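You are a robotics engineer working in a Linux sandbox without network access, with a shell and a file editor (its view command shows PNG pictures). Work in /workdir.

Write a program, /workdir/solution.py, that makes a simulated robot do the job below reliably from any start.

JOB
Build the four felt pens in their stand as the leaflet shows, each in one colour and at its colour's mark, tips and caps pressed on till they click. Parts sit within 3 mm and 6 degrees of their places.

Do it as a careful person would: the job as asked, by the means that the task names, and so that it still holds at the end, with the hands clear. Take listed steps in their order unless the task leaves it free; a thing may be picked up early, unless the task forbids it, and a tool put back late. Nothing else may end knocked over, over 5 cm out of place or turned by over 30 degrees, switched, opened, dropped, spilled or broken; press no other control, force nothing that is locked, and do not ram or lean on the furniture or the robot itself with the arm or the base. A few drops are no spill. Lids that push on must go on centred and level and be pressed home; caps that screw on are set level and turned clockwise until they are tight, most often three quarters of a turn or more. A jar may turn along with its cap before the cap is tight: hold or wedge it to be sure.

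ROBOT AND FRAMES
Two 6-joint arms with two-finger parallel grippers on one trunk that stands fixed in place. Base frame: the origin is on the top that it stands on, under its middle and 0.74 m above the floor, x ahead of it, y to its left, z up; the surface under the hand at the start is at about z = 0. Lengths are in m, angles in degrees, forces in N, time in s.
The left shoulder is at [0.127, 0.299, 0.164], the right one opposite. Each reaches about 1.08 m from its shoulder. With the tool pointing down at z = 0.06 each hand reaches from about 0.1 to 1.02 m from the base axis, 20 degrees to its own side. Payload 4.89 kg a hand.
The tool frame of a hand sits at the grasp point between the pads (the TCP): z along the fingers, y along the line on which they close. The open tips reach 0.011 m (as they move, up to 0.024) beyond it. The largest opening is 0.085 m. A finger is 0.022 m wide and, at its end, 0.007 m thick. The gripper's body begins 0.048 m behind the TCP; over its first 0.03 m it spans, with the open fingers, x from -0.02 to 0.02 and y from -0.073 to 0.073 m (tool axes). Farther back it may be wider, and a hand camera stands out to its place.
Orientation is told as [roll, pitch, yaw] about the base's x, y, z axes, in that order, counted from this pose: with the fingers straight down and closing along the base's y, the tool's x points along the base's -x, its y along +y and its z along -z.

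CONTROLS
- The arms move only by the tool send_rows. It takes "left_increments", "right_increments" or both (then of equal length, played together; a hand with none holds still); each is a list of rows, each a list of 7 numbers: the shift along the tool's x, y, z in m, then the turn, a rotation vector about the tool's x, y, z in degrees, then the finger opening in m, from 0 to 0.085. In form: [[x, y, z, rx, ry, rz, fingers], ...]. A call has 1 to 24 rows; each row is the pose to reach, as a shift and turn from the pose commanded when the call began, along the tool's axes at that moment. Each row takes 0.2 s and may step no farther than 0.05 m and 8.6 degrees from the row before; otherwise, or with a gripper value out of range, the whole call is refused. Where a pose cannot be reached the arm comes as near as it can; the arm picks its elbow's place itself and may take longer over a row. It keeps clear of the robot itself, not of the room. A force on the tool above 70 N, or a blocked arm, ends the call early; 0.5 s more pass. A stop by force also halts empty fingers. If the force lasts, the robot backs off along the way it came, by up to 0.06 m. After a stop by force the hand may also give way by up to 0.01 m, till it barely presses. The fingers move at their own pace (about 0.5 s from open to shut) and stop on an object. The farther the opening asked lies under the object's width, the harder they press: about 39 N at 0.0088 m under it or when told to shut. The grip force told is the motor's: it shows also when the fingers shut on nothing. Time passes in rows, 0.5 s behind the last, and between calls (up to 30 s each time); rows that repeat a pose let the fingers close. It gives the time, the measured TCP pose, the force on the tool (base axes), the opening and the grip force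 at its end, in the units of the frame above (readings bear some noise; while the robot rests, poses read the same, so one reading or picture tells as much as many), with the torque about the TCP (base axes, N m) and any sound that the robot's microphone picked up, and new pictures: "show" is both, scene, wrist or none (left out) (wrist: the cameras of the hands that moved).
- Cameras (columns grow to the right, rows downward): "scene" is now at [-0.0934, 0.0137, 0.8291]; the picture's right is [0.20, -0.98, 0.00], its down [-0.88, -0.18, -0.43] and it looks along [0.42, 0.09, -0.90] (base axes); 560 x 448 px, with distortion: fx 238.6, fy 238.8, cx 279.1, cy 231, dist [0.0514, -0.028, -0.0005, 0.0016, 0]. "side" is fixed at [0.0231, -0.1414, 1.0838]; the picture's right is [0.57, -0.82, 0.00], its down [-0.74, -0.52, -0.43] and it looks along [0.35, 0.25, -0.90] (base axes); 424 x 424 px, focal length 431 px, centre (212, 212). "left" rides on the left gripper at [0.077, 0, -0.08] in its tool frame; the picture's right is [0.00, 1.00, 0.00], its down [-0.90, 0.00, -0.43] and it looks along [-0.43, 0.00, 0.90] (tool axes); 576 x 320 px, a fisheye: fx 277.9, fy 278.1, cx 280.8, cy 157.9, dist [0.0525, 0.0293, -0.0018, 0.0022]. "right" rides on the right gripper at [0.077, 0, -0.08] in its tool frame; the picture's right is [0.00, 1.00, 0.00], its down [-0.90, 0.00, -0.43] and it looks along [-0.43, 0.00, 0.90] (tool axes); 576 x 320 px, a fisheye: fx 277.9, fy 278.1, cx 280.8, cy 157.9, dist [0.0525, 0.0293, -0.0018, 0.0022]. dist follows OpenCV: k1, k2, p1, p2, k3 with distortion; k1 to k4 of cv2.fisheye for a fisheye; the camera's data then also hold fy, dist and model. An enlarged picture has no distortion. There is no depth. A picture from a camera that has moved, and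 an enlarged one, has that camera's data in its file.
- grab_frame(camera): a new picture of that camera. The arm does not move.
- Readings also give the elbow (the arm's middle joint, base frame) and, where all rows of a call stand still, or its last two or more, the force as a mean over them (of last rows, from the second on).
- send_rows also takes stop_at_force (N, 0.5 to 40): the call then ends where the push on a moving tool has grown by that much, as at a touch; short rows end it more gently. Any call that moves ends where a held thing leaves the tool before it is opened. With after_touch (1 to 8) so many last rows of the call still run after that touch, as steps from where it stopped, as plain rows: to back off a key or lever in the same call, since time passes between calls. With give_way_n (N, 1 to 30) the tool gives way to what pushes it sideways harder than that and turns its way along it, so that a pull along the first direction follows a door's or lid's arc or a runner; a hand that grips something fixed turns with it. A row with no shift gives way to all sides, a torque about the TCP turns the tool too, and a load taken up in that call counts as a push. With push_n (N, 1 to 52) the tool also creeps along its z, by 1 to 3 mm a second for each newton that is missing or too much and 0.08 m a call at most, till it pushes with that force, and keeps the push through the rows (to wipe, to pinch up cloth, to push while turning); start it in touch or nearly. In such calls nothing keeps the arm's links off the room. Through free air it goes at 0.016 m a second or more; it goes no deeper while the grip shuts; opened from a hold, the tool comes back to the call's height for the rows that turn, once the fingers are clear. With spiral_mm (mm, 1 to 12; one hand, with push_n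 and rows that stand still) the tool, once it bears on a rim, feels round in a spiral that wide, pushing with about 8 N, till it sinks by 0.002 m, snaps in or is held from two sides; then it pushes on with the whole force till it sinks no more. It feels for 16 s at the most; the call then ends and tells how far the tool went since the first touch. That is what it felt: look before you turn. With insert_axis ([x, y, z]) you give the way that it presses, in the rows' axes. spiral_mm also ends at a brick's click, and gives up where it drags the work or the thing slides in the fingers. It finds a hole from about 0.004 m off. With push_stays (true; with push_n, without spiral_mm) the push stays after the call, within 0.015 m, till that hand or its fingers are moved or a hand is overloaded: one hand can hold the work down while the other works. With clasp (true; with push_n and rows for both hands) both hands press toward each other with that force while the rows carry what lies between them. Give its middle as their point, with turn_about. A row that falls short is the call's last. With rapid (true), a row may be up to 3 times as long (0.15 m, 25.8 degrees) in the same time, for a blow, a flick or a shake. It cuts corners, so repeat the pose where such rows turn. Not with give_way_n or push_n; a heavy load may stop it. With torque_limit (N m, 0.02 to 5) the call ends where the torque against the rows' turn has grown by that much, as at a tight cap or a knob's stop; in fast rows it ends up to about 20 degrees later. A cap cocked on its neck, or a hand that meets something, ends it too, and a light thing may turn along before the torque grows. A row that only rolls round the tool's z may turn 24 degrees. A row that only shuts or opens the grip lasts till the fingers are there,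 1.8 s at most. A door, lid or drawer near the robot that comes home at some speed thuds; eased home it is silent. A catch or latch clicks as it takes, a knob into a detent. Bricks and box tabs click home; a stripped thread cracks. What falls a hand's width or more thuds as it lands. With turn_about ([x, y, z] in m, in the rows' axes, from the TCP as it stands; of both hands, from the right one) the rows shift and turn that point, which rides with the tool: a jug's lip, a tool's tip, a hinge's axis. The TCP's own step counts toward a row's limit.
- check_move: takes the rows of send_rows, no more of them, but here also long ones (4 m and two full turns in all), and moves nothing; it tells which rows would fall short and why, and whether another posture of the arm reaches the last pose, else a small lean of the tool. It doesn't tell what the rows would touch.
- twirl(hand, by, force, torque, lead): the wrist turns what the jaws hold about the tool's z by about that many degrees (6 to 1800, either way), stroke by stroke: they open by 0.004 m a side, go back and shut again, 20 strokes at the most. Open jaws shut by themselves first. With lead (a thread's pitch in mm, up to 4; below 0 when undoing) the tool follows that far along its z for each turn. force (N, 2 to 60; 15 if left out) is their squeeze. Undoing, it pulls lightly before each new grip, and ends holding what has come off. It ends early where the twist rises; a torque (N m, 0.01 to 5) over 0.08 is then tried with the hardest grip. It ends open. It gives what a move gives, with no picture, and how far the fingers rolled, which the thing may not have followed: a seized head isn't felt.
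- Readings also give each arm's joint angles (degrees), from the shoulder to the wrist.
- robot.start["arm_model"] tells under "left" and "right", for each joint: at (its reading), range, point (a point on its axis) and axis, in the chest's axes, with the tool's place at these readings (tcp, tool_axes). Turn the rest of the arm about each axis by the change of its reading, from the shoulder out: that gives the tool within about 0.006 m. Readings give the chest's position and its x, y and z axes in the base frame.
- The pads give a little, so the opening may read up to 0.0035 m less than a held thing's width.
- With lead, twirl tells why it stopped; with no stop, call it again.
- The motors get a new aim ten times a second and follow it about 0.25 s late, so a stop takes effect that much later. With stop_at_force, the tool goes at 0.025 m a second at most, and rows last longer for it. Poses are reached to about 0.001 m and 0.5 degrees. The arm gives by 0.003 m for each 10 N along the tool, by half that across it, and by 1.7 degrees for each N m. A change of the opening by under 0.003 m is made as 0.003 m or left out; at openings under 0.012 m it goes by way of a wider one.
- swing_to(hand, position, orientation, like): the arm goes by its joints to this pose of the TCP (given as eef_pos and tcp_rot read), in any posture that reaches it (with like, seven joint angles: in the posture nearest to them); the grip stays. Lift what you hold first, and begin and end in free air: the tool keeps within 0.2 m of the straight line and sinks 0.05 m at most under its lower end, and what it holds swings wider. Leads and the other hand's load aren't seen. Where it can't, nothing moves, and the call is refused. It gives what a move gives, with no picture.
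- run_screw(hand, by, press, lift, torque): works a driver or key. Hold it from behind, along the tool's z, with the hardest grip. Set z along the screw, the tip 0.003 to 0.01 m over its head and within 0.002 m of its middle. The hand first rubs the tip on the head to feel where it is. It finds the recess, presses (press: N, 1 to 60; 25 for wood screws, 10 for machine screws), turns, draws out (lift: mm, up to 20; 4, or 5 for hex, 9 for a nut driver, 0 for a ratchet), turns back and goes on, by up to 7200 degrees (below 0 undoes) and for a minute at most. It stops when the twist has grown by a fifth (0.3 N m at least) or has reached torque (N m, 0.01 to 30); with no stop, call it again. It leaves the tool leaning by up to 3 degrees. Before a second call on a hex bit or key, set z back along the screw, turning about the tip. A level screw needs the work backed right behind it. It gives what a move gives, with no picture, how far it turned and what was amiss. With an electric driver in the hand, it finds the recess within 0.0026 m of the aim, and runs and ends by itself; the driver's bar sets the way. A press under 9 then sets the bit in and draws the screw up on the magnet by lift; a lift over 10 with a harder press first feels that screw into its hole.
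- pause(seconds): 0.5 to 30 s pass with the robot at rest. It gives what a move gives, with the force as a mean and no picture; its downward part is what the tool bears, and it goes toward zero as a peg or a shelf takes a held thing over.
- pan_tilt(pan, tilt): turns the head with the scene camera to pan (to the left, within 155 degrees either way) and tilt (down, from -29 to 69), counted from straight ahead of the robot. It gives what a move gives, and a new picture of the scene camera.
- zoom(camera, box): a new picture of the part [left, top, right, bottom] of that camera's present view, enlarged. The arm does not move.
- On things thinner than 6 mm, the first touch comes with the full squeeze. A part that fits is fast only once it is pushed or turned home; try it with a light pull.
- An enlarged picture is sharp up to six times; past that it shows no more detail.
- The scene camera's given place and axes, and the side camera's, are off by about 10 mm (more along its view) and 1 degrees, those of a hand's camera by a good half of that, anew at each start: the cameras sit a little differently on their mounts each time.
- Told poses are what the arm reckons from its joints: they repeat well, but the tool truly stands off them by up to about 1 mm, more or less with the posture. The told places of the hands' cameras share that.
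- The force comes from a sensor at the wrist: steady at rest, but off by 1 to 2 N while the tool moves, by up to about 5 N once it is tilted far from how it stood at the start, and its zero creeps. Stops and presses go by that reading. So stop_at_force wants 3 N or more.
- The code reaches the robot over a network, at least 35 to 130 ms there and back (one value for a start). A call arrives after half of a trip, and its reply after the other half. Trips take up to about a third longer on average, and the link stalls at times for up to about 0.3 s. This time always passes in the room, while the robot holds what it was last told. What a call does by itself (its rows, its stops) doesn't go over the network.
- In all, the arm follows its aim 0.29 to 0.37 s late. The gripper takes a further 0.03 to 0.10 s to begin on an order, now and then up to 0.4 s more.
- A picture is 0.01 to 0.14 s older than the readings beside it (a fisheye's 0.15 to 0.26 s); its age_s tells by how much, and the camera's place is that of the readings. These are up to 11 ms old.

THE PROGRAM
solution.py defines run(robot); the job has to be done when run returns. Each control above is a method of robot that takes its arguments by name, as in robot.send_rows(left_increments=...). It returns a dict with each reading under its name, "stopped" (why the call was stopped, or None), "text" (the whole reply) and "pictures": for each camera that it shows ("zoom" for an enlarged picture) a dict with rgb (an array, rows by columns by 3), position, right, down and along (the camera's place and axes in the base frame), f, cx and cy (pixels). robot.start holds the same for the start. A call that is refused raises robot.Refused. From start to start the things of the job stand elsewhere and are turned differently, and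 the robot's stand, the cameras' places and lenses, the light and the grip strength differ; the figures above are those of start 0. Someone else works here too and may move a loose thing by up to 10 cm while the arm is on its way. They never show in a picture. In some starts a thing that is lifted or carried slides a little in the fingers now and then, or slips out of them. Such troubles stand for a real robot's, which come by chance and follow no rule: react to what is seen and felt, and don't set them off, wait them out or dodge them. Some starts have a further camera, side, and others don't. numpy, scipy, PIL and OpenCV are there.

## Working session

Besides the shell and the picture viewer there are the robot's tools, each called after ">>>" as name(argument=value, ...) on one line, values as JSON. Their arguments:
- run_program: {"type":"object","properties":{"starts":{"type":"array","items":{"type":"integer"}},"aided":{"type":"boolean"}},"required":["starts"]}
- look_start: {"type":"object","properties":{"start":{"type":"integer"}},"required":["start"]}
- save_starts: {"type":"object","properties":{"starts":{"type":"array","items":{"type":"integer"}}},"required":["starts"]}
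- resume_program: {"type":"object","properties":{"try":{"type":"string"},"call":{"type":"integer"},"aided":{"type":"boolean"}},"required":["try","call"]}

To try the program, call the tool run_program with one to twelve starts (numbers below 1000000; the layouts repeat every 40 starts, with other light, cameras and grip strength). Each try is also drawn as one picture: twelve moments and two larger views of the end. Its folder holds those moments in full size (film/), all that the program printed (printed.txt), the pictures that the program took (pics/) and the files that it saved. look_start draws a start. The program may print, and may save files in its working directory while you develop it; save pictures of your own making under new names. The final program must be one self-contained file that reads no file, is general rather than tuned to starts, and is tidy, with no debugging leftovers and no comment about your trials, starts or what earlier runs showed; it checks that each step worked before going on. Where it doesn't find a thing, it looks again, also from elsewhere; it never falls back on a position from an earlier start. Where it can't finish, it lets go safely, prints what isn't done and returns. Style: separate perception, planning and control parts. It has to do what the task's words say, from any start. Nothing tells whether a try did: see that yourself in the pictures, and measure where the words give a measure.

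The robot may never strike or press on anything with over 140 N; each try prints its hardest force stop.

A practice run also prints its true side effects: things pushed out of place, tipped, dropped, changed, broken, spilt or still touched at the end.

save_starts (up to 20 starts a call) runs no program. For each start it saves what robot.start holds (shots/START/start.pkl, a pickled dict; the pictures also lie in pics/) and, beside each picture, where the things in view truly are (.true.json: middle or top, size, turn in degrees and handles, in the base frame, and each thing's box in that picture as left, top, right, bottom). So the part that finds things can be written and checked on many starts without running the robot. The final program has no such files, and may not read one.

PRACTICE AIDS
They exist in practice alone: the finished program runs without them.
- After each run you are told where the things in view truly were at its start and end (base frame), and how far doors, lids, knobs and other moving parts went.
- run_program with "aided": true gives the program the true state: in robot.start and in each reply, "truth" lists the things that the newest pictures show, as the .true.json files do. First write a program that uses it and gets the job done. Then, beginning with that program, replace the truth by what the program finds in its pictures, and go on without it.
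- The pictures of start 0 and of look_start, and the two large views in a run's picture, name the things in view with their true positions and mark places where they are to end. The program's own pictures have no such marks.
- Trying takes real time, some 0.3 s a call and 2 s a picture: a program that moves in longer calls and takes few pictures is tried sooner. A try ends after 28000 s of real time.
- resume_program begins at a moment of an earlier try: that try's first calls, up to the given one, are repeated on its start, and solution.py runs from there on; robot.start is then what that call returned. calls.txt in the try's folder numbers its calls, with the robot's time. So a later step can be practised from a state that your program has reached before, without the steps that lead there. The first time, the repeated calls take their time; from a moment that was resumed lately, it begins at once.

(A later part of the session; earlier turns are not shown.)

```bash
cd /workdir && cat src/50_control.py; cat /tmp/m1 | tail -120
```

```text
# ======================================================================================
# Control
# ======================================================================================

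ROWS_PER_CALL = 20
FEELING_HEIGHT = 0.1  # fingers that go down below this height do so slowly, minding the force
TOUCH_FORCE, BUMP_FORCE, PRESS_FORCE = 4, 9, 52
ARM_GIVE = 0.3 * MM  # for each newton


class Setback(Exception):
    """A step did not go as planned, so the job has to look again and try anew."""


class Arm:
    """One arm: its readings, the pose it was last told, and the part in its fingers."""

    def __init__(self, robot, side):
        self.robot, self.side, self.reading = robot, side, robot.start
        self.base = np.add(robot.start["arm_model"][side]["point"][0], robot.start["chest position"])
        picture = robot.start["pictures"].get(side) or robot.grab_frame(camera=side)["pictures"][side]
        self.camera = HandCamera(picture)
        self.mount = inverse(self.frame) @ camera_frame(picture)
        self.aim, self.opening = self.frame, WIDE_OPEN
        self.load = None  # in the tool's frame
        self.clicks = 0

    @property
    def frame(self):
        turns = Rotation.from_euler("xyz", self.reading[self.side + "_tcp_rot"], degrees=True)
        return pose(turns.as_matrix() @ FINGERS_DOWN, self.reading[self.side + "_eef_pos"])

    @property
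    def force(self):
        return np.array(self.reading[self.side + "_force"])

    @property
    def width(self):
        return self.reading[self.side + "_grip_width"]

    def call(self, control, **arguments):
        try:
            reply = getattr(self.robot, control)(**arguments)
        except self.robot.Refused as refusal:
            raise Setback(f"a call was refused ({refusal})") from refusal
        self.reading = {**self.reading, **reply}
        self.clicks += any(sound in reply["text"] for sound in ("snap", "click"))
        return reply

    def rows(self, frames):
        """The argument that tells these tool frames, counted from the pose told last."""
        rows, last = [], np.zeros(3)
        for frame in frames:
            change = inverse(self.aim) @ frame
            spin = turn_vector(change[:3, :3])
            last = min(spin, spin - 2 * np.pi * unit(spin), key=lambda each: norm(each - last))
            rows.append([float(value) for value in (*change[:3, 3], *last / DEG, self.opening)])
        return {self.side + "_increments": rows}

    def can_follow(self, frames):
        picks = np.unique(np.linspace(0, len(frames) - 1, 24).round().astype(int))
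        try:
            reply = self.robot.check_move(**self.rows([frames[k] for k in picks]))
        except self.robot.Refused:
            return False
        return "fall short" not in reply["text"]

    def follow(self, frames, **options):
        """Moves through tool frames; tells whether it came to the end."""
        for first in range(0, len(frames), ROWS_PER_CALL):
            batch = frames[first:first + ROWS_PER_CALL]
            reply = self.call("send_rows", **self.rows(batch), **options)
            if reply["stopped"] or "out of reach" in reply["text"]:
                self.settle()
                return False
            self.aim = batch[-1]
        return True

    def settle(self):
        """Lets the arm come to rest and counts further moves from where it then is."""
        self.call("pause", seconds=0.5)
        self.aim = self.frame

    def feel(self, goal, force=TOUCH_FORCE, pace=2.5 * MM):
        """Goes slowly in a straight line; tells whether it came there without a touch."""
        return self.follow(straight(self.aim, goal, pace), stop_at_force=force)

    def sound_out(self, frame, force):
        """Goes down on what is expected at a frame; returns how much higher it is met."""
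        if self.feel(shifted(frame, 3 * MM * UP), force, 6 * MM):
            self.feel(shifted(frame, -5 * MM * UP), force, 1.5 * MM)
        return self.frame[2, 3] - frame[2, 3]

    def rise(self, height):
        """Goes straight up, at first slowly."""
        clear = shifted(self.aim, min(height, 0.02) * UP)
        rows = straight(self.aim, clear, 8 * MM) + straight(clear, shifted(self.aim, height * UP))
        if not self.follow(rows):
            raise Setback("the hand was stopped on its way up")

    def set_fingers(self, opening):
        self.opening = opening
        self.follow([self.aim] * 2)

    def travel(self, space, goals, opening=None):
        """Goes to the first of the goals that it can get to; returns its number, or None."""
        openings = self.width, self.width if opening is None else opening
        for number, goal in enumerate(goals):
            for rows in space.routes(self.aim, goal, openings, self.load):
                if self.can_follow(rows + straight(rows[-1], goal)):
                    self.opening = self.opening if opening is None else opening
                    self.arrive(rows, goal)
                    return number
        return None

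    def arrive(self, rows, goal):
        """Follows a route and goes down to its goal, near the table slowly."""
        slow = min(FEELING_HEIGHT - lowest_fingertip(goal), rows[-1][2, 3] - goal[2, 3])
        above = shifted(goal, slow * UP) if slow > MM else goal
        if not (self.follow(rows + straight(rows[-1], above))
                and (above is goal or self.feel(goal, BUMP_FORCE, 7 * MM))):
            raise Setback("the hand was stopped on its way")

    def look(self, points):
        """An enlarged picture of these points."""
        self.settle()
        box = self.camera.box_around(local(self.aim @ self.mount @ self.camera.correction, points))
        picture = self.call("zoom", camera=self.side, box=box)["pictures"]["zoom"]
        return View(picture, self.camera, finger_boxes(self.aim, self.width + MM))

    def press(self, floor, unloaded):
        """Pushes down step by step till a click is heard, and takes the push off again.

        It gives up at the greatest force or when the TCP has come down to `floor`. `unloaded`
        is the upward force that is read while the hand touches nothing.
        """
        start, clicks = self.frame, self.clicks

        def step(height):
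            drift = np.clip((self.frame - start)[:3, 3] * [1, 1, 0], -MM, MM)
            self.follow([shifted(self.aim, height * UP - 0.5 * drift)] * 2)
            return self.force[2] - unloaded

        for _ in range(30):
            push = step(-1.5 * MM)
            if self.clicks > clicks or push > PRESS_FORCE or self.frame[2, 3] < floor:
                break
        for _ in range(12):
            if push > 0.7:
                push = step(np.clip(push * ARM_GIVE, 0.5 * MM, 4 * MM))


24 7s R R L R R R R RelayR
25 9s R R R RlayL R R RlayR L
26 14s later R RlayR L rollRlayR L R R R
27 8s RlayR LlayR R R R R R R
28 7s R R R RlayR R R R R
29 10s RlayR R R L R R L R
30 6s L RlayR R R R R R R
31 9s L R R L R R RelayR R
32 12s R RlayL L R RelayR R R R
33 11s R R R rollrollrollL L L RlayR R
34 8s RlayR R RlayR R R R R R
35 10s L R R FAIL( there is no room to take the black tip [ 283.  -177.    26.5] 0 board [ 315. -205.]) R R R RlayR
36 10s rollL R R L RlayR R R R
37 11s RlayR L R L RelayR R RlayR R
38 8s R RlayR L R R L R R
39 10s R rollL rollR R R RlayR R R
40 10s later R R R FAIL( there is no room to take the red tip [ 283.  -283.    26.5] 0 board [ 315. -255.]) R R R R
41 10s R L RlayR R R RlayR R RelayR
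42 11s R R L R L R RlayR R
43 8s R R R RlayR R R R R
44 16s L rollrollRlayR R rollrollL R RlayR RlayR R
45 10s R RlayR L RlayR R R R L
46 10s LlayR L L R R R R R
47 7s rollR later FAIL( the left arm cannot get out of the way [ 209.9 -238.4    6.7] 77 board [ 315. -255.]) FAIL( the left arm cannot get out of the way [ 195.  -276.4    6.7] -158 board [ 315. -255.]) FAIL( the left arm cannot get out of the way [ 220.  -420.     6.7] 60 board [ 315. -255.]) later FAIL( the left arm cannot get out of the way [ 318.8 -307.8   25.3] -5 board [ 315. -255.]) FAIL( the left arm cannot get out of the way [ 363.6 -216.6   25.3] 131 board [ 315. -255.]) FAIL( the left arm cannot get out of the way [ 419.8 -136.4    9.3] 126 board [ 315. -255.]) FAIL( the left arm cannot get out of the way [ 427.8 -316.9    9.3] 47 board [ 315. -255.])
48 12s R rollrollL R R R R R R
49 10s rollR RlayR R R R R R L
50 9s L R L R L R R R
51 13s R rollR LlayL L R later R R RelayR
52 8s R R R RlayR R later R R R
53 7s L R RlayL R R R R R
54 6s L R L FAIL( there is no room to take the black tip [ 283.  -183.    26.5] 0 board [ 315. -155.]) R R R R
55 16s RlayR R RlayR L R rollR RlayR R
56 7s L R RlayR R RelayR RlayR R R
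57 8s rollR R R RlayR RelayR R R L
58 6s R R R R R R R R
59 11s LlayR L rollL RlayR R R R RlayR
60 6s L rollR L R R R R R
61 6s L R L R R R RlayR R
62 7s L R R RlayR R R R R
63 9s RlayR R L RlayR R L R R
64 6s RlayR RlayR R R R R R R
65 7s R R R R R RelayR R R
66 10s later R R RlayR FAIL( there is no room to take the red tip [ 189.4 -340.8    6.7] 75 board [ 265. -255.]) RelayR RlayR RlayR R
67 7s R RlayR RlayR L R RlayR R RlayR
68 7s RlayR R R L R RlayR R R
69 6s rollR R R R R R R L
70 7s R L R L R R RlayR R
71 7s L LlayR RlayR R L R R R
72 9s rollL rollrollR R rollLlayL R R R RlayR
73 5s R R R R R R R R
74 7s R R L rollrollrollrollL R R R R
```

```bash
cd /workdir && cat src/60_job.py
```

```text
# ======================================================================================
# The job
# ======================================================================================

TRIES_PER_PART = 12
CONE_GAP, CONE_HEIGHT = 9 * MM, 27 * MM  # fingers this far apart bear on a tip at this height


class Job:
    """Builds the pens step by step; one arm works while the other rests at its side."""

    def __init__(self, robot):
        self.arms = [Arm(robot, side) for side in ("left", "right")]
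        self.arm = self.arms[0]  # the one that moved last
        self.world = World()
        self.done = set()  # (shape, colour) of the parts that were felt or heard to be home
        self.mistakes = []  # parts that a closer look did not find where they seemed to be
        self.lost = {}  # (shape, colour): where the part slipped out of the fingers
        self.stale = False  # whether things may have moved since the last survey

    # ---------------------------------------------------------------- moving about

    def space(self, arm, but=None):
        other, = (each for each in self.arms if each is not arm)
        return Space(arm.base, self.world.solids(but) + rest_posture(other.base, other.load).solids)

    def rest(self, arm):
        """Takes an arm out to its own side, if need be with less than the usual room."""
        goal = rest_posture(arm.base, arm.load).frame
        if np.abs(arm.aim - goal).max() < 0.02:
            return
        if arm.aim[2, 3] > goal[2, 3]:
            arm.follow(straight(arm.aim, shifted(arm.aim, (goal - arm.aim)[2, 3] * UP)))
        for gap in np.array([6, 0, -20, -60]) * MM:
            routes = self.space(arm).routes(arm.aim, goal, [arm.width] * 2, arm.load, gap)
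            rows = next(routes, None)
            if rows and arm.follow(rows + straight(rows[-1], goal)):
                return
        raise Setback(f"the {arm.side} arm cannot get out of the way")

    def travel(self, arm, goals, opening=None):
        for other in self.arms:
            if other is not arm:
                self.rest(other)
        self.arm = arm
        return arm.travel(self.space(arm), goals, opening)

    def reach(self, arm, goals, opening=None):
        number = self.travel(arm, goals, opening)
        if number is None:
            raise Setback("the hand cannot get there")
        return number

    def nearest_arms(self, point):
        return sorted(self.arms, key=lambda arm: norm(arm.base - point))

    # ---------------------------------------------------------------- finding things

    def scan(self, arm, wide):
        """Pictures from high above of an arm's half of the table."""
        views = []
        for spot, goal in survey_poses(arm.base, wide):
            if self.travel(arm, [goal], None if arm.load else WIDE_OPEN) is not None:
                views.append(arm.look(spot + 0.21 * heading(YAWS[::6])))
                views[-1].fingers += moved(arm.load, arm.aim).solids if arm.load else []
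        return views

    def prepare(self):
        """Looks the table over and calibrates each hand's camera on the stand."""
        for arm in sorted(self.arms, key=lambda each: -abs(each.aim[1, 3])):
            self.rest(arm)
        scans = [self.scan(arm, wide=self.stale) for arm in self.arms]
        for arm, views in zip(self.arms, scans):
            arm.camera.set_balance(views)
        self.find_furniture([view.renewed() for views in scans for view in views])
        for arm in reversed(self.arms):
            self.calibrate(arm)
        self.take_stock([[view.renewed() for view in views] for views in scans])

    def calibrate(self, arm):
        stand = self.world.stand
        views = (arm.look(stand.middle + 0.125 * heading(YAWS))
                 for goal in calibration_poses(stand) if self.travel(arm, [goal]) is not None)
        if not calibrate(arm.camera, list(itertools.islice(views, 7))):
            raise Setback(f"the {arm.side} hand's camera could not be calibrated")

    def find_furniture(self, views):
        world = self.world
        world.leaflet = find_leaflet(views) or world.leaflet
        stand = find_stand(views)
        if not stand:
            raise Setback("the stand is nowhere to be seen")
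        rack, board = find_holders(views, stand)
        world.stand, world.rack, world.board = stand, rack or world.rack, board or world.board

    def take_stock(self, scans):
        """Notes where the blocks and all parts that are still needed are."""
        world, all_views = self.world, sum(scans, [])
        self.find_furniture(all_views)
        world.holes = world.holes or read_marks(world.stand, all_views)
        world.loose = {}
        self.note_parts([found for views in scans if views for found in self.search(views)])
        if world.board:
            world.board = face_board(world.board, all_views, world.loose.values())
        self.stale = False

    def survey(self, wide=False):
        arms = sorted(self.arms, key=lambda arm: arm is not self.arm)
        self.take_stock([self.scan(arm, wide) for arm in arms])

    def wanted(self):
        held = [arm.load.key for arm in self.arms if arm.load]
        return [(shape, colour) for shape in STEPS for colour in COLOURS
                if shape not in self.world.built[colour] and (shape, colour) not in held]

    def search(self, views):
        world = self.world
        known = world.pens() + world.stand.prints + (world.leaflet.solids if world.leaflet else [])
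        shapes = [shape for shape in STEPS if any(shape is each for each, _ in self.wanted())]
        return find_parts(shapes, views, world.blocks, known)

    def doubts(self, part):
        """How often this part was already looked for in vain at this place."""
        return sum(each.key == part.key and norm(each.middle - part.middle) < 0.012
                   for each in self.mistakes)

    def note_parts(self, sightings):
        loose = self.world.loose
        for part, _ in sorted(sightings, key=lambda each: -each[1] * 0.6 ** self.doubts(each[0])):
            if part.key in self.wanted() and not any(map(part.overlaps, loose.values())):
                loose.setdefault(part.key, part)

    def missed(self, part):
        self.mistakes.append(part)
        return Setback(f"the {part} is not where it was")

    def close_views(self, part, radius):
        """Two pictures of a part from close by and well apart, by an arm that can take them."""
        for arm in self.nearest_arms(part.middle):
            views = []
            for offset in sight_lines(part, self.world.solids(part.key)):
                if views and angle_between(offset, views[0].eye - part.middle) < 28 * DEG:
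                    continue
                goals = viewpoints(arm.base, arm.aim, part.middle, offset)
                if self.travel(arm, goals, WIDE_OPEN) is not None:
                    views.append(arm.look(around(part.middle, radius)))
                if len(views) == 2:
                    return views
        raise self.missed(part)

    def inspect(self, part):
        """Finds a lying part and its neighbours more exactly."""
        world, radius = self.world, 0.04 + part.shape.length / 1.4
        views = self.close_views(part, radius)
        for name in ("stand", "rack", "board"):
            block = getattr(world, name)
            if block and block.solids[0].distance(part.middle) < 0.04:
                block, support = fit_outline(block, views, (1, 1, 0.5, 0.05, 0.05, 0.5), 3 * MM)
                if support < 0.3:
                    raise Setback(f"the {name} has moved")
                setattr(world, name, block)
        sightings = [(each, trust) for each, trust in self.search(views)
                     if norm(each.middle - part.middle) < radius]
        near = [world.loose.pop(key) for key, each in list(world.loose.items())
                if norm(each.middle - part.middle) < radius + 0.02]
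        self.note_parts(sightings)
        self.note_parts([(each, 0) for each in near if each.key != part.key])
        if part.key not in world.loose:
            raise self.missed(part)
        return world.loose[part.key]

    def confirm(self, arm, part):
        """Looks past the fingers at a part; returns how far it is from where it was thought."""
        view = arm.look(around(part.middle, 0.6 * part.shape.length + 0.01))
        seen, trust = refine_part(part, [view], self.world.blocks)
        height = part.shape.grip[0]
        shift = (seen.at(height) - part.at(height)) * [1, 1, part.upright]
        if trust < LEAST_TRUST or seen.colour != part.colour or norm(shift) > 3.5 * MM:
            raise self.missed(part)
        return shift

    def follow_stand(self, view, screens=()):
        """Notes the stand's exact place from a close view; tells whether it is still there."""
        stand, support = fit_outline(self.world.stand, [view], (2, 2, 1, 0.1, 0.1, 1), 3 * MM,
                                     [*screens, *self.world.pens()])
        if support > 0.45:
            self.world.stand = stand
        return support > 0.45

    def find_seat(self, view, shape, colour, screens):
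        """Where exactly a part has to go, from a close view of its place."""
        world = self.world
        found = self.follow_stand(view, screens)
        seat = world.seated(shape, colour)
        if shape is not BARREL:
            pen, support = fit_outline(world.seated(TIPPED if shape is CAP else BARREL, colour),
                                       [view], (0.6, 0.6, 0.3, 0.5, 0.5, 1), 2 * MM,
                                       [*screens, *world.pens(colour), *world.stand.solids])
            rim, found = pen.at(shape.seat + entry_depth(shape)), support > 0.4
            seat = replace(seat, frame=pose(np.eye(3), rim - entry_depth(shape) * UP))
        if not found:
            raise Setback("the stand has moved")
        return seat

    # ---------------------------------------------------------------- taking parts

    def fetch(self, shape, colour):
        """Finds a part and takes it, unless it has fallen into its place by itself."""
        world, key = self.world, (shape, colour)
        if key not in world.loose or self.doubts(world.loose[key]) > 1:
            self.survey(wide=True)
        part, seat = world.loose.get(key), world.seated(*key)
        if part and not (part.upright and part.overlaps(seat)):
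            self.take(part if part.upright else self.inspect(part))
        elif shape is not CORE or (key in self.lost and seat.is_under(self.lost[key])):
            world.place(key)
        else:
            raise Setback(f"the {seat} is nowhere to be seen")

    def take(self, part):
        """Takes a part so that it can be fitted, or else moves it to where that is possible."""
        arms, seat = self.nearest_arms(part.middle), self.world.seated(*part.key)
        for arm in arms:
            if self.pick(arm, part, direct_grasps(part, seat, self.space(arm, part.key),
                                                  self.space(arm, part.colour))):
                return
        for arm in arms:
            grasps = [*side_grasps(part, to_fit=False), *end_grasps(part)]
            if self.pick(arm, part, free_grasps(self.space(arm, part.key), grasps)):
                self.lay_down(arm)
                return
        if part.upright or not any(self.roll(arm, part) for arm in arms):
            raise Setback(f"there is no room to take the {part}")

    def pick(self, arm, part, grasps):
        """Takes a part with the first grasp that the arm can get to; tells whether there is one."""
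        for grasp in itertools.islice(grasps, 8):
            if self.travel(arm, [shifted(grasp.frame, grasp.lift * UP)], grasp.opening) is not None:
                break
        else:
            return False
        goal = shifted(grasp.frame, self.confirm(arm, part))
        arrived = (arm.feel(shifted(goal, (grasp.lift - 0.6 * HOVER) * UP), pace=6 * MM)
                   and arm.feel(goal, pace=4 * MM))
        if not arrived:
            if arm.frame[2, 3] - goal[2, 3] > 2 * MM:
                raise Setback(f"the fingers met something on their way to the {part}")
            arm.follow([shifted(arm.aim, MM * UP)])
        arm.set_fingers(0)
        del self.world.loose[part.key]
        if abs(arm.width - grasp.width) > 3.5 * MM:
            arm.set_fingers(grasp.opening)
            raise Setback(f"the fingers did not close on the {part}")
        arm.load = moved(grasp.held, inverse(arm.frame) @ goal)
        arm.rise(max(grasp.lift, part.shape.sunk + 0.025))
        return True

    def lay_down(self, arm):
        """Lays the held part on a free spot of the table."""
        for frame in itertools.islice(layings(self.space(arm), arm.load, arm.aim), 12):
            if self.travel(arm, [shifted(frame, 0.012 * UP)]) is not None:
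                break
        else:
            raise Setback(f"there is no room to lay down the {arm.load}")
        arm.feel(frame, pace=2 * MM)
        self.world.loose[arm.load.key] = moved(arm.load, frame)
        self.let_go(arm, laying_opening(arm.load))

    def let_go(self, arm, opening, height=0.05):
        arm.set_fingers(opening)
        arm.load = None
        arm.rise(height)

    def roll(self, arm, part):
        """Rolls a part away from what it lies against; tells whether there is room for that."""
        strokes = rolls(self.space(arm, part.key), part)
        goals = [shifted(frame, HOVER * UP) for frame, _ in strokes]
        number = self.travel(arm, goals, 0.03) if goals else None
        if number is None:
            return False
        frame, stroke = strokes[number]
        frame = shifted(frame, self.confirm(arm, part))
        arm.set_fingers(0)
        if abs(arm.sound_out(frame, 3)) > 2.5 * MM:
            raise Setback(f"the fingertips did not land on the {part}")
        arm.follow([shifted(arm.aim, -1.5 * MM * UP)])
        arm.feel(shifted(arm.aim, stroke), BUMP_FORCE)
        arm.rise(0.04)
        self.world.loose[part.key] = moved(part, pose(np.eye(3), stroke / 2))
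        return True

    def has_lost_load(self, arm):
        """Tells whether the fingers have shut on nothing, and notes where that was."""
        if not arm.load or arm.width > 1.3 * arm.load.shape.radius:
            return False
        self.lost[arm.load.key], arm.load = apply(arm.frame, arm.load.at(0)), None
        return True

    def check_grip(self, arm):
        part = arm.load
        if self.has_lost_load(arm):
            raise Setback(f"the {part} slipped out of the fingers")

    # ---------------------------------------------------------------- fitting parts

    def line_up(self, arm):
        """Looks at the held part over its place; returns the tool frame that seats it, and it."""
        shape, colour = arm.load.key
        rim = self.world.seated(shape, colour).at(entry_depth(shape))
        top = apply(arm.aim, arm.load.top)
        view = arm.look(np.vstack([around(rim, 0.05), around(top, 0.012)]))
        self.check_grip(arm)
        part, trust = fit_held(moved(arm.load, arm.aim), view, arm.aim)
        if trust < 0.35:
            raise Setback(f"the {part} has shifted in the fingers")
        arm.load = moved(part, inverse(arm.aim))
        seat = self.find_seat(view, shape, colour, part.solids)
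        upright = turned(arm.aim, swing(part.axis, UP), part.at(0))
        return shifted(upright, seat.at(0) - part.at(0)), seat

    def fit(self, arm):
        """Puts the held part into its place in the pen, and lets go of it."""
        shape, colour = arm.load.key
        depth = entry_depth(shape)
        frames = fittings(self.space(arm, colour), arm.load, self.world.seated(shape, colour))
        if self.travel(arm, [shifted(frame, (depth + HOVER) * UP) for frame in frames]) is not None:
            for nudge in ([0, 0], [1.3, 0], [-1.3, 0], [0, 1.3], [0, -1.3], [2.6, 0], [-2.6, 0]):
                home, seat = self.line_up(arm)
                home = shifted(home, np.c_[np.cross(home[:3, 1], UP), home[:3, 1]] @ nudge * MM)
                arm.clicks = 0
                if self.insert(arm, home, seat):
                    self.world.place(seat.key)
                    self.let_go(arm, release_opening(shape), 0.055)
                    return
                arm.rise(home[2, 3] + depth + HOVER - arm.aim[2, 3])
        self.lay_down(arm)

    def insert(self, arm, home, seat):
        """Goes down to the frame that seats the held part; tells whether the part went in."""
        shape, unloaded = seat.shape, arm.force[2]
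        depth = entry_depth(shape)
        if arm.feel(shifted(home, (depth + 3 * MM) * UP), pace=6 * MM):
            if shape is TIP:
                arm.press(home[2, 3] - MM, unloaded)
                return True
            if arm.feel(shifted(home, (depth - 5 * MM) * UP), pace=1.6 * MM):
                arm.feel(shifted(home, (finger_stop(home, shape, seat) + 0.5 * MM) * UP), 5, 5 * MM)
        self.check_grip(arm)
        entered = depth - (arm.frame[2, 3] - home[2, 3])
        return entered > (depth - 9 * MM if shape is CAP else 6 * MM)

    def poise(self, arm, part, height, opening):
        """Goes over a part in a pen; returns the tool frame with the fingertips at its height."""
        frames = upright_grips(self.space(arm, part.colour), part.at(height), YAWS, opening)
        frame = frames[self.reach(arm, [shifted(each, 0.04 * UP) for each in frames], opening)]
        if not self.follow_stand(arm.look(around(part.top - 0.03 * UP, 0.07))):
            raise Setback("the stand has moved")
        return shifted(frame, self.world.seated(*part.key).top - part.top)

    def drive_home(self, arm, shape, colour):
        """Feels with the fingertips that a part is in its place, and presses it till it clicks.

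        A barrel or core only has to be all the way down. A tip is pressed on its cone.
        """
        part = self.world.seated(BARREL if shape is CORE else shape, colour)
        contact = (CONE_HEIGHT, CONE_GAP) if shape is TIP else (part.shape.length, 0)
        frame = self.poise(arm, part, *contact)
        unloaded = arm.force[2]
        arm.follow([shifted(frame, 0.038 * UP)])
        gap = arm.sound_out(frame, TOUCH_FORCE)
        if shape in (TIP, CAP) and gap > -3 * MM and not arm.clicks:
            arm.press(frame[2, 3] - 4 * MM, unloaded)
            gap = 0 if arm.clicks else arm.frame[2, 3] - frame[2, 3]
        arm.rise(0.04)
        if gap <= -3 * MM:
            self.world.built[colour].remove(shape)
            raise Setback(f"the {colour} {shape.name} is not in its place")
        if gap > 2.5 * MM:
            raise Setback(f"the {colour} {shape.name} did not go home")

    def turn_clip(self, arm, colour):
        """Turns a pen till its clip points along the stand, as on the leaflet."""
        world = self.world
        for _ in range(5):
            top = world.seated(CAP, colour).top
            self.reach(arm, viewpoints(arm.base, arm.aim, top, 0.16 * UP))
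            view = arm.look(around(top, 0.045))
            self.follow_stand(view)
            cap, trust = refine_part(world.seated(CAP, colour), [view], [])
            clip = find_clip(cap, view)
            if trust < LEAST_TRUST or clip is None:
                world.built[colour].remove(CAP)
                raise Setback(f"the {colour} cap is not on its pen")
            twist = np.clip(wrap(bearing(world.stand.frame[:3, 0]) - clip), -140 * DEG, 140 * DEG)
            if abs(twist) < 3 * DEG:
                return
            frames = upright_grips(self.space(arm, colour), cap.at(30 * MM), [clip, clip + np.pi],
                                   0.03, twist)
            frame = frames[self.reach(arm, [shifted(each, 0.032 * UP) for each in frames], 0.03)]
            if arm.feel(frame, pace=6 * MM):
                arm.set_fingers(2 * CAP.radius - 3 * MM)
                arm.follow(straight(arm.aim, turned(arm.aim, turn(twist * UP), arm.aim[:3, 3])))
            self.let_go(arm, 0.03, 0.04)
        raise Setback(f"the {colour} cap's clip does not point the right way")

    def secure(self, arm, shape, colour):
        """Makes sure that a part which was put in its place is home and the right way round."""
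        if shape is CAP:
            self.turn_clip(arm, colour)
        if not arm.clicks:
            self.drive_home(arm, shape, colour)
        if shape is CAP:
            self.turn_clip(arm, colour)
        self.done.add((shape, colour))

    # ---------------------------------------------------------------- the whole job

    def recover(self):
        """After a setback: lifts the hands clear and marks what is known as doubtful."""
        self.stale = True
        for arm in self.arms:
            arm.settle()
            if arm.aim[2, 3] < 0.22:
                arm.follow(straight(arm.aim, shifted(arm.aim, 0.07 * UP), 0.012))
            self.has_lost_load(arm)

    def attempt(self, step, *arguments):
        """Does a step and tells whether it worked; after a setback it gets the hands clear."""
        try:
            step(*arguments)
        except Setback as setback:
            print(f"Looking again, since {setback}.")
            self.recover()
            return False
        return True

    def advance(self, shape, colour):
        """Does the next things that bring a part nearer to its place."""
        for arm in self.arms:
            arm.clicks = 0
        if self.stale:
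            self.survey()
        if shape not in self.world.built[colour] and not any(arm.load for arm in self.arms):
            self.fetch(shape, colour)
        for arm in self.arms:
            if arm.load:
                self.fit(arm)
        if shape in self.world.built[colour]:
            self.secure(self.arm, shape, colour)

    def build(self):
        """Takes the leaflet's steps in order; a part that gives trouble waits for the others."""
        colours = COLOURS
        for shape in STEPS:
            tries = dict.fromkeys(colours, 0)
            while tries:
                held = [arm.load.colour for arm in self.arms if arm.load]
                colour = held[0] if held else min(tries, key=lambda each: tries[each] // 4)
                self.attempt(self.advance, shape, colour)
                tries[colour] += 1
                if (shape, colour) in self.done or tries[colour] == TRIES_PER_PART:
                    self.empty_hands()
                    del tries[colour]
            colours = [colour for colour in colours if (shape, colour) in self.done]

    def empty_hands(self):
        for arm in self.arms:
            for _ in range(3):
                if arm.load:
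                    self.attempt(self.lay_down, arm)
            if arm.load:
                arm.feel(shifted(arm.aim, -arm.aim[2, 3] * UP), pace=5 * MM)
                self.attempt(self.let_go, arm, laying_opening(arm.load))

    def finish(self):
        for arm in self.arms:
            self.attempt(self.rest, arm)
        missing = [f"{colour} {shape.name}" for shape in STEPS for colour in COLOURS
                   if (shape, colour) not in self.done]
        print("Not fitted: " + ", ".join(missing) + "." if missing else "All four pens are built.")


def run(robot):
    job = Job(robot)
    if any(job.attempt(job.prepare) for _ in range(4)):
        job.build()
    job.finish()
```

```bash
cd /workdir && cat src/30_perception.py
```

```text
# ======================================================================================
# Perception
# ======================================================================================

TABLE_AREA = np.array([[-0.1, -0.75], [0.72, 0.85]])  # corners of the area that is mapped
MAP_CELL = 2 * MM
LEAST_TRUST, FULL_TRUST = 0.45, 0.82


def camera_frame(picture):
    """Where the robot reckons that a picture was taken from."""
    axes = np.array([picture["right"], picture["down"], picture["along"]]).T
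    return pose(Rotation.from_matrix(axes).as_matrix(), picture["position"])


class HandCamera:
    """A wrist camera: its fisheye lens, and how it really sits on its mount."""

    def __init__(self, picture):
        self.focal = np.array([picture["f"], picture.get("fy", picture["f"])])
        self.centre = np.array([picture["cx"], picture["cy"]])
        self.distortion = np.array(picture.get("dist", np.zeros(4)))[:4]
        self.size = np.array(picture["rgb"].shape[1::-1])
        self.correction = np.eye(4)
        self.balance = np.ones(3, np.float32)

    def box_around(self, points):
        """The box to enlarge so as to show these points, given in the camera's axes."""
        off_axis = np.arctan2(norm(points[:, :2]), points[:, 2])[:, None]
        bent = off_axis * (1 + off_axis ** [2, 4, 6, 8] @ self.distortion[:, None])
        pixels = self.centre + self.focal * bent * unit(points[:, :2])
        middle = np.clip((pixels.min(0) + pixels.max(0)) / 2, 20, self.size - 20)
        half = np.clip(np.ptp(pixels, axis=0).max() / 2, 45, 150)
        half = np.minimum(half, np.minimum(middle, self.size - middle))
        return [int(round(value)) for value in (*(middle - half), *(middle + half))]

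    def set_balance(self, views):
        """Takes the colour cast from pictures that show mostly the grey table."""
        pixels = np.vstack([view.raw[::6, ::6].reshape(-1, 3) for view in views]) + 1.0
        dull = pixels[np.ptp(pixels, axis=1) < 0.3 * pixels.max(1)]
        if len(dull) > 0.1 * len(pixels):
            cast = np.median(dull / dull.mean(1, keepdims=True), axis=0)
            self.balance = (1 / cast).astype(np.float32)


class View:
    """An enlarged picture of a hand camera; `fingers` are the solids that block its sight."""

    def __init__(self, picture, camera, fingers=()):
        self.picture, self.camera, self.fingers = picture, camera, list(fingers)
        self.raw = np.asarray(picture["rgb"], np.float32)
        self.rgb = cv2.GaussianBlur(self.raw * camera.balance, (0, 0), 0.7)
        self.told = camera_frame(picture)
        self.frame = self.told @ camera.correction
        self.eye = self.frame[:3, 3]
        self.focal, self.centre = picture["f"], np.array([picture["cx"], picture["cy"]]) - 0.5
        self.size = np.array(self.raw.shape[1::-1])

    def renewed(self):
        """The same picture under the camera's present calibration."""
        return View(self.picture, self.camera, self.fingers)

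    def project(self, points, frame=None):
        inner = local(self.frame if frame is None else frame, points)
        return self.centre + self.focal * inner[..., :2] / np.maximum(inner[..., 2:], MM)

    def rays(self, pixels):
        inner = np.c_[(pixels - self.centre) / self.focal, np.ones(len(pixels))]
        return inner @ self.frame[:3, :3].T

    def pixel_size(self, point):
        return max(local(self.frame, point)[2], 0.02) / self.focal

    def frames(self, points, border=3):
        pixels = self.project(points)
        return ((pixels >= border) & (pixels < self.size - 1 - border)).all(-1)

    def sees(self, points, screens=()):
        seen = self.frames(points)
        for solid in (*self.fingers, *screens):
            seen &= ~solid.hides(self.eye, points)
        return seen

    def sample(self, image, points):
        """The image's values where a two-dimensional array of points appears."""
        pixels = self.project(points).astype(np.float32)
        return cv2.remap(image, pixels, None, cv2.INTER_LINEAR, borderMode=cv2.BORDER_REPLICATE)

    @cached_property
    def likeness(self):
        """For each material, how much each pixel looks like it, from 0 to 1."""
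        hue, saturation, value = cv2.split(cv2.cvtColor(self.rgb, cv2.COLOR_RGB2HSV))

        def tinted(middle, spread, dullest):
            off = np.abs((hue - middle + 180) % 360 - 180)
            return (ramp(off, spread + 6, spread) * ramp(saturation, dullest, dullest + 0.15)
                    * ramp(value, 15, 30))

        coloured = tinted(355, 14, 0.3) + tinted(135, 35, 0.08) + tinted(226, 18, 0.25)
        window = int(self.focal * 0.035 / max(self.eye[2], 0.1)) | 1
        dark = ramp(value / (fill_gaps(cv2.blur(value, (5, 5)), window) + 1), 0.75, 0.55)
        yellow = self.rgb[..., :2].mean(2) - self.rgb[..., 2]
        glare = ramp(self.raw[..., :2].min(2), 240, 250)
        return {"dye": coloured, "plastic": fill_gaps(np.maximum(coloured, dark), window // 5 | 1),
                "wood": np.maximum(ramp(yellow, 18, 40) * tinted(44, 24, 0.05), 0.8 * glare),
                "paper": self.rgb.min(2) / 255}

    @cached_property
    def shades(self):
        """The picture on a scale on which dark or dull-coloured things stand out as well."""
        return np.dstack([np.sqrt(self.rgb + 10), 3 * self.likeness["dye"]])


def fill_gaps(image, width):
    return cv2.morphologyEx(image, cv2.MORPH_CLOSE, np.ones((width, width), np.uint8))


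def find_edges(view, points, tangents, reach):
    """Looks across an outline for the picture's edges.

    Returns for each point the direction across, how far that way the edge lies and how clear
    it is, from 0 to 1.
    """
    across = unit(np.cross(points - view.eye, tangents))
    step = max(view.pixel_size(points.mean(0)) / 2, reach / 30)
    count = int(reach / step) + 4
    offsets = np.arange(-count, count + 1) * step
    lines = points[:, None] + offsets[:, None] * across[:, None]
    colours = sum(view.sample(view.rgb, lines + k * step * tangents[:, None]) for k in (-3, 0, 3))
    shades = np.sqrt(colours / 3 + 10)
    contrast, offsets = norm(shades[:, 4:] - shades[:, :-4]), offsets[3:-3]
    before, here, after = contrast[:, :-2], contrast[:, 1:-1], contrast[:, 2:]
    peaks = (here >= before) & (here > after) & (here > 0.25)
    best = np.argmax(peaks * np.sqrt(here) * np.exp(-0.7 * (offsets / reach) ** 2), axis=1)
    pick = np.arange(len(points)), best
    strength = peaks[pick] * ramp(here[pick], 0.2, 0.7)
    slope = norm(colours[:, 4:] - colours[:, :-4])
    before, here, after = slope[:, :-2][pick], slope[:, 1:-1][pick], slope[:, 2:][pick]
    between = np.clip(0.5 * (after - before) / np.maximum(2 * here - before - after, 1e-3), -1, 1)
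    return across, offsets[best] + between * step, strength


def measure_outline(thing, views, reach, screens):
    """For each view that shows a thing: rows of (point, direction across, miss, found, pixel)."""
    for view in views:
        points, tangents = thing.outline(local(thing.frame, view.eye))
        points, tangents = apply(thing.frame, points), tangents @ thing.frame[:3, :3].T
        seen = view.sees(points, screens)
        if seen.sum() >= 10:
            points, pixel = points[seen], view.pixel_size(points[seen].mean(0))
            edges = find_edges(view, points, tangents[seen], max(reach, 2 * pixel))
            yield np.column_stack([points, *edges, np.full(len(points), pixel)])


def robust_step(slopes, miss, found, pixel, span, stiffness, change):
    """The further change that best explains the misses, with little heed to stray ones."""
    step = np.zeros_like(change)
    for share in (1, 0.5, 0.3, 0.2, 0.2):
        left = (miss - slopes @ step) / np.maximum(share * span, 0.6 * pixel)
        weighted = slopes.T * found / (1 + left ** 2) ** 2 / (1.5 * pixel) ** 2
        step = np.linalg.solve(weighted @ slopes + stiffness, weighted @ miss - stiffness @ change)
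    return step


def outline_support(thing, views, screens):
    """The share of a thing's visible outline that lies on edges; each view may be a bit off."""
    borne_out = [np.zeros(1)]
    for rows in measure_outline(thing, views, 0.6 * MM, screens):
        across, (miss, found, pixel) = rows[:, 3:6], rows[:, 6:].T
        shift = robust_step(across, miss, found, pixel, 0.6 * MM, np.eye(3) / (0.3 * MM) ** 2,
                            np.zeros(3))
        borne_out.append(found * (abs(miss - across @ shift) < np.maximum(0.3 * MM, 0.9 * pixel)))
    return float(np.concatenate(borne_out).mean())


def fit_outline(thing, views, slack, reach=2 * MM, screens=(), about=None):
    """Moves a thing till its outline lies on the edges in the views.

    slack tells how far it may be off: three shifts in mm and three turns in degrees, along
    the axes of the frame `about` (else the base's axes at the thing's middle). Returns the
    moved thing and the support for it, from 0 to 1.
    """
    about = pose(np.eye(3), thing.middle) if about is None else about
    axes, pivot, start = about[:3, :3], about[:3, 3], thing.frame
    stiffness = np.diag((np.array(slack) * np.repeat([MM, DEG], 3)) ** -2.0)
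    change = np.zeros(6)
    for span in (reach, *np.geomspace(reach, 0.5 * MM, 4)):
        rows = np.vstack([np.zeros((0, 9)), *measure_outline(thing, views, span, screens)])
        if len(rows) < 20:
            return thing, 0.0
        levers, across = rows[:, :3] - pivot - axes @ change[:3], rows[:, 3:6]
        slopes = np.c_[across @ axes, np.cross(levers, across) @ axes]
        change += robust_step(slopes, *rows[:, 6:].T, span, stiffness, change)
        frame = shifted(turned(start, turn(axes @ change[3:]), pivot), axes @ change[:3])
        thing = replace(thing, frame=frame)
    return thing, outline_support(thing, views, screens)


def top_map(views, material, height):
    """What the views show of a material on a level plane: (map, seen cells, their points)."""
    rays = [(view.eye, view.rays(view.size * [[0, 0], [0, 1], [1, 0], [1, 1]])) for view in views]
    corners = np.vstack([eye + ray * eye[2] / np.maximum(-ray[:, 2:], 0.1) for eye, ray in rays])
    area = np.clip([corners.min(0)[:2], corners.max(0)[:2]], *TABLE_AREA)
    ticks = [np.arange(low - 0.01, high + 0.01, MAP_CELL) for low, high in area.T]
    x, y = np.meshgrid(*ticks, indexing="ij")
    points = np.stack([x, y, np.full_like(x, height)], -1)
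    seen = [view.frames(points) for view in views]
    total = sum(mask * view.sample(view.likeness[material], points)
                for mask, view in zip(seen, views))
    count = sum(seen)
    return (total / np.maximum(count, 1)).astype(np.float32), count > 0, points


def match_pattern(image, points, pattern, yaws, radius):
    """The best place and yaw of a pattern on a top map, as (frame, contrast)."""
    ticks = np.arange(-int(radius / MAP_CELL), int(radius / MAP_CELL) + 1) * MAP_CELL
    x, y = np.meshgrid(ticks, ticks, indexing="ij")
    best, frame = -np.inf, None
    for yaw in yaws:
        weights = pattern(x * np.cos(yaw) + y * np.sin(yaw), y * np.cos(yaw) - x * np.sin(yaw))
        plus, minus = np.maximum(weights, 0), np.maximum(-weights, 0)
        kernel = (plus / plus.sum() - minus / minus.sum()).astype(np.float32)
        scores = cv2.filter2D(image, -1, kernel, borderType=cv2.BORDER_REPLICATE)
        cell = np.unravel_index(scores.argmax(), scores.shape)
        if scores[cell] > best:
            best, frame = scores[cell], pose(turn(yaw * UP), points[cell] * [1, 1, 0])
    return frame, float(best)


def find_blocks(kind, views, known=()):
    """Searches the views for wooden blocks of a kind, other than the known ones."""
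    wood, seen, points = top_map(views, "wood", kind.size[2])
    wood[~seen] = 0.5
    yaws = np.arange(0, 360 if kind is Stand else 180, 4) * DEG
    known = list(known)
    for _ in range(5):
        for block in known:
            wood[block.solids[0].distance(points * [1, 1, 0]) < 4 * MM] = 0
        frame, contrast = match_pattern(wood, points, kind.pattern, yaws, 0.15)
        if contrast < 0.4:
            return
        block = kind(frame)
        known.append(block)
        camera = min(views, key=lambda view: norm(view.eye - block.middle)).camera
        own_views = [view for view in views if view.camera is camera]
        for reach in (8 * MM, 3 * MM):
            block, support = fit_outline(block, own_views, (8, 8, 8, 0.2, 0.2, 4), reach)
        rim = apply(block.frame, block.outline(UP)[0])
        if support * np.mean(np.any([view.frames(rim) for view in views], axis=0)) > 0.4:
            yield block


def find_stand(views):
    return next(find_blocks(Stand, views), None)


def find_holders(views, stand):
    """The rack and the board, which look alike but for their height; None if not seen."""
    blocks = sorted(itertools.islice(find_blocks(Board, views, [stand]), 2),
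                    key=lambda block: block.middle[2])
    rise, rack = Rack.size[2] - Board.size[2], None
    if len(blocks) == 2 or (blocks and blocks[0].frame[2, 3] > rise / 2):
        rack = Rack(shifted(blocks.pop().frame, -rise * UP))
    return rack, blocks[0] if blocks else None


def find_leaflet(views):
    """Finds the sheet by its lower edge; it stands beyond the work, facing the robot."""
    paper, seen, points = top_map(views, "paper", 0.0)
    table = np.median(paper[seen])
    white = ramp(paper, 1.1 * table, 1.3 * table) * (1 - top_map(views, "wood", 0.0)[0])
    white = np.where(seen & (points[..., 0] > 0.33), white, 0).astype(np.float32)
    frame, contrast = match_pattern(white, points, Leaflet.pattern, np.arange(-40, 41, 2) * DEG,
                                    0.23)
    return Leaflet(frame) if contrast > 0.3 else None


def read_marks(stand, views):
    """The number of the hole at each colour's mark."""
    spots = stand.marks[:, None] + np.linspace(-10, 10, 5)[:, None] * MM * stand.frame[:3, 0]
    seen = sum((view.sample(view.rgb, spots) * view.frames(spots)[..., None]).sum(1)
               for view in views)
    tints = np.c_[seen / seen.sum(1, keepdims=True), np.zeros(4)]
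    return dict(zip(COLOURS, linear_sum_assignment(tints.T, maximize=True)[1]))


def face_board(board, views, parts):
    """Turns the board end for end if what seemed to be its holes are its pegs."""
    def evidence(option):
        brightness = [view.sample(view.likeness["paper"], option.holes[None])[0][
            view.frames(option.holes)] for view in views]
        standing = sum(norm(spots - part.at(0)).min() < 12 * MM for part in parts
                       for shape, spots in ((CAP, option.pegs), (TIP, option.holes))
                       if part.shape is shape and part.upright)
        return standing - np.mean(np.concatenate([[0.5], *brightness]))

    return max(board, Board(turned(board.frame, turn(np.pi * UP), board.middle)), key=evidence)


def calibrate(camera, views):
    """Finds how a camera sits on its hand from views of the stand taken from several sides.

    Returns the stand, or None if the views do not agree on one place for it.
    """
    sightings = [(view, find_stand([view])) for view in views]
    sightings = [(view, stand) for view, stand in sightings if stand]
    if len(sightings) < max(4, len(views) - 2):
        return None
    spots = np.vstack([Stand.row(Stand.pitch, y) for y in (Stand.hole_y, Stand.mark_y)])
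    first = sightings[0][1].frame

    def unpack(values):
        return (pose(turn(values[3:6]), values[:3]),
                first @ pose(turn(values[9:]), values[6:9]))

    def misses(values):
        correction, frame = unpack(values)
        pixels = [view.project(apply(frame, spots), view.told @ correction)
                  - view.project(apply(stand.frame, spots)) for view, stand in sightings]
        on_table = np.r_[frame[2, :2] / (0.1 * DEG), frame[2, 3] / (2 * MM)]
        return np.r_[np.ravel(pixels), values[:3] / 0.015, values[3:6] / (2 * DEG), on_table]

    solution = least_squares(misses, np.zeros(12), x_scale=MM)
    if np.sqrt(np.mean(solution.fun ** 2)) > 1.2:
        return None
    camera.correction, frame = unpack(solution.x)
    return Stand(frame)


def is_supported(shape, middles, axes, blocks, slack=3 * MM):
    """For many poses of a part: whether it stands on something or lies with both halves on it."""
    heights = np.linspace(0, shape.length, 11)
    under = unit(axes * axes[:, 2:] - UP)[:, None] * shape.radius_at(heights)[:, None]
    belly = middles[:, None] + (heights - shape.length / 2)[:, None] * axes[:, None] + under
    gaps = belly[..., 2] - ground_height(belly, blocks, -2 * MM)
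    reach = belly[..., 2] - ground_height(belly, blocks, 3 * MM)
    halves = np.sort([reach[:, :6].min(1), reach[:, 5:].min(1)], axis=0)
    return (gaps.min(1) > -slack) & (np.where(np.abs(axes[:, 2]) > 0.95, *halves) < slack)


def contour_match(shape, middles, axes, view):
    """For many poses of a part: how much of its rough contour lies near edges of the picture."""
    sight = unit(middles - view.eye)
    side = unit(np.cross(sight, axes))
    ahead, steep = np.cross(side, sight), np.abs((sight * axes).sum(1))[:, None]
    flank = np.sqrt(1 - np.minimum(steep ** 2, 1)) * shape.length / 9
    marks = [(middles + (height - shape.length / 2) * axes + sign * shape.radius_at(height) * side,
              sign * side * flank)
             for height in np.linspace(0.06, 0.9, 9) * shape.length for sign in (-1, 1)]
    for (sign, radius), angle in itertools.product(zip((-1, 1), shape.radii[[2, -3]]),
                                                   np.arange(18, 180, 36) * DEG):
        across, out = np.cos(angle) * side, sign * np.sin(angle) * ahead
        marks.append((middles + sign * shape.length / 2 * axes + radius * (across + steep * out),
                      radius * (steep * across + out)))
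    points, normals = (np.stack(half, 1) for half in zip(*marks))
    inner, outer = (points + sign * 1.5 * MM * unit(normals) for sign in (-1, 1))
    contrast = norm(view.sample(view.shades, inner) - view.sample(view.shades, outer))
    evidence = ramp(contrast, 0.5, 3.5) * (0.3 + 0.7 * view.sample(view.likeness["plastic"], inner))
    return (evidence * norm(normals)).sum(1) / norm(normals).sum(1)


def rough_scores(shape, middles, axes, views):
    """How well many poses of a part match the views that show them."""
    spine = middles[:, None] + np.linspace(-0.35, 0.2, 4)[:, None] * shape.length * axes[:, None]
    total, count = np.zeros(len(middles)), np.full(len(middles), 0.1)
    for view in views:
        shown = view.frames(spine).all(1) & view.sees(middles)
        filled = shown & (view.sample(view.likeness["plastic"], spine).mean(1) > 0.7)
        if filled.any():
            total[filled] += contour_match(shape, middles[filled], axes[filled], view)
        count += shown
    return total / count


def loose_guesses(shape, views, blocks):
    """Distinct poses of parts of this shape outside their holders, the most promising first."""
    level = heading(np.arange(0, 360, 10) * DEG)
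    leaning = np.vstack([unit(level + slope * UP) for slope in (-0.58, 0.58)])
    tops = (0, *(block.size[2] for block in blocks))
    rests = [(top + shape.radius, level) for top in tops]
    rests += [(top + shape.length / 2, np.array([UP, -UP])) for top in tops]
    rests.append((0.02, leaning))
    found = [np.zeros((0, 7))]
    for height, directions in rests:
        plastic, _, points = top_map(views, "plastic", height)
        cells = points[cv2.erode(plastic, np.ones((2, 2), np.uint8)) > 0.7]
        cells = cells[(height - ground_height(cells, blocks, 4 * MM) < shape.length / 2 + MM)
                      & (height > ground_height(cells, blocks, -4 * MM))]
        for batch in np.array_split(cells, len(cells) // 400 + 1):
            middles = np.repeat(batch, len(directions), axis=0)
            axes = np.tile(directions, (len(batch), 1))
            keep = is_supported(shape, middles, axes, blocks)
            if keep.any():
                scores = rough_scores(shape, middles[keep], axes[keep], views)
                found.append(np.c_[scores, middles[keep], axes[keep]][scores > 0.4])
    found = np.vstack(found)
    while len(found):
        middle, axis = found[found[:, 0].argmax(), 1:].reshape(2, 3)
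        yield Part(shape, "", pose(swing(UP, axis), middle - axis * shape.length / 2))
        found = found[(norm(found[:, 1:4] - middle) > 0.4 * shape.length)
                      | (found[:, 4:] @ axis < -0.5)]


def surface_samples(part, views, screens):
    """The colour and likeness to plastic where a part faces the cameras; its flanks mirror."""
    points, normals = part.shape.surface
    points, normals = apply(part.frame, points), normals @ part.frame[:3, :3].T
    samples = [np.zeros((0, 5))]
    for view in views:
        facing = (unit(view.eye - points) * normals).sum(1)
        values = [view.sample(image, points[None])[0]
                  for image in (view.rgb, view.likeness["plastic"])]
        shown = (facing > 0.3) & view.sees(points, screens)
        samples.append(np.column_stack([facing, *values])[shown])
    samples = np.vstack(samples)
    samples = samples[np.argsort(-samples[:, 0])]
    samples = samples[:max(len(samples) // 3, np.count_nonzero(samples[:, 0] > 0.6))]
    return samples[:, 1:4], samples[:, 4]


def read_colour(part, views, screens):
    """The name of a part's colour, and how much its surface looks like such a part's, 0 to 1."""
    rgb, plastic = surface_samples(part, views, screens)
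    if len(rgb) < 8:
        return "", 0.0
    red, green, blue = np.median(rgb.T / (rgb.sum(1) + 1), axis=1)
    leads = {"red": red - green - 0.17, "green": green - (red + blue) / 2 - 0.033,
             "blue": blue - max(red, green) - 0.055, "black": 0, "": min(red, green) - blue - 0.085}
    colour = max(leads, key=leads.get)
    white = band_brightness(part, views, screens) / (np.median(rgb.min(1)) + 1)
    return colour, bool(colour) * ramp(plastic.mean(), 0.2, 0.7) * (1 + ramp(white, 1.15, 1.5)) / 2


def band_brightness(part, views, screens):
    """How bright a barrel's or core's white band appears; infinite if none can be made out."""
    normals = heading(np.arange(0, 360, 15) * DEG) @ part.frame[:3, :3].T
    values = []
    for view, (low, high) in itertools.product(views, part.shape.bands):
        points = part.at((low + high) / 2) + part.shape.radius * normals
        widths = (high - low) * (unit(view.eye - points) * normals).sum(1)
        points = points[(widths > 2.6 * MM) & view.sees(points, screens)]
        if len(points):
            values.extend(view.sample(view.rgb, points[None])[0].min(1))
    return np.median(values) if values else np.inf


def refine_part(part, views, blocks, reach=2 * MM):
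    """Fits a resting part to the views; returns it, coloured, and a trust from 0 to 1."""
    screens = [block.solids[0] for block in blocks]
    if part.upright:
        slack = (3, 3, 1, 1, 1, 1)
    else:
        slack = (3, 3, 2, 8, 8, 8) if len(views) > 1 else (3, 3, 0.3, 1, 1, 8)
    part, support = fit_outline(part, views, slack, reach, screens)
    colour, look = read_colour(part, views, screens)
    rests = part.upright or is_supported(part.shape, part.middle[None], part.axis[None], blocks)[0]
    return replace(part, colour=colour), float(support * look * (1 if rests else 0.85))


def fit_held(part, view, tool):
    """Finds a part in the fingers, where it may have slid; returns it and the trust in that."""
    about = pose(tool[:3, :3], apply(tool, 0.018 * UP))
    best = part, 0.0
    for x, z, tilt in sorted(itertools.product((0, -4, 4), (0, 4, -4, 8, 12), (0, -10, 10)),
                             key=lambda slide: norm(np.array(slide) * [2, 1, 0.6])):
        frame = turned(part.frame, turn(tilt * DEG * tool[:3, 1]), about[:3, 3])
        guess = replace(part, frame=shifted(frame, tool[:3, :3] @ [x, 0, z] * MM))
        found, support = fit_outline(guess, [view], (1, 1, 2, 0.7, 3, 0.7), 2.5 * MM, about=about)
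        if support > best[1] + 0.05:
            best = found, support
        if support > 0.7:
            break
    return best


def find_clip(cap, view):
    """The direction of an upright cap's clip, seen from straight above, or None."""
    angles = np.arange(360) * DEG
    radii = CAP.radius + np.linspace(0.35, 0.75, 4)[:, None, None] * CAP.clip
    ring = view.sample(view.shades, cap.at(0.9 * CAP.length) + radii * heading(angles)).mean(0)

    def mean_over(first, last):
        return np.mean([np.roll(ring, -k, axis=0) for k in range(first, last + 1)], axis=0)

    here, before, after = mean_over(-9, 9), mean_over(-19, -11), mean_over(11, 19)
    scores = norm(here - before) + norm(here - after) - norm(before - after)
    return angles[scores.argmax()] if scores.max() > 2 else None


def find_parts(shapes, views, blocks, known=()):
    """Searches the views for parts that lie about or stand in a holder, the surest first.

    `known` are solids of things that are not to be taken for such parts.
    """
    sightings = []

    def try_out(guesses, count):
        taken = [*known, *(solid for part, trust in sightings if trust > FULL_TRUST
                           for solid in part.solids)]
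        for guess in itertools.islice((each for each in guesses if all(
                solid.distance(each.middle) > 0 for solid in taken)), count):
            part, trust = refine_part(guess, views, blocks)
            if 0.7 * LEAST_TRUST < trust < FULL_TRUST:
                part, trust = max((part, trust), refine_part(part, views, blocks, 3.5 * MM),
                                  key=lambda sighting: sighting[1])
            sightings.append((part, trust))
            taken += part.solids if trust > FULL_TRUST else []

    try_out([part for block in blocks for part in block.slots if part.shape in shapes], None)
    for shape in sorted(shapes, key=lambda each: -each.radius):
        try_out(loose_guesses(shape, views, blocks), 20)
    parts = []
    for part, trust in sorted(sightings, key=lambda sighting: -sighting[1]):
        if trust > LEAST_TRUST and not any(part.overlaps(other) for other, _ in parts):
            parts.append((part, trust))
    return parts
```

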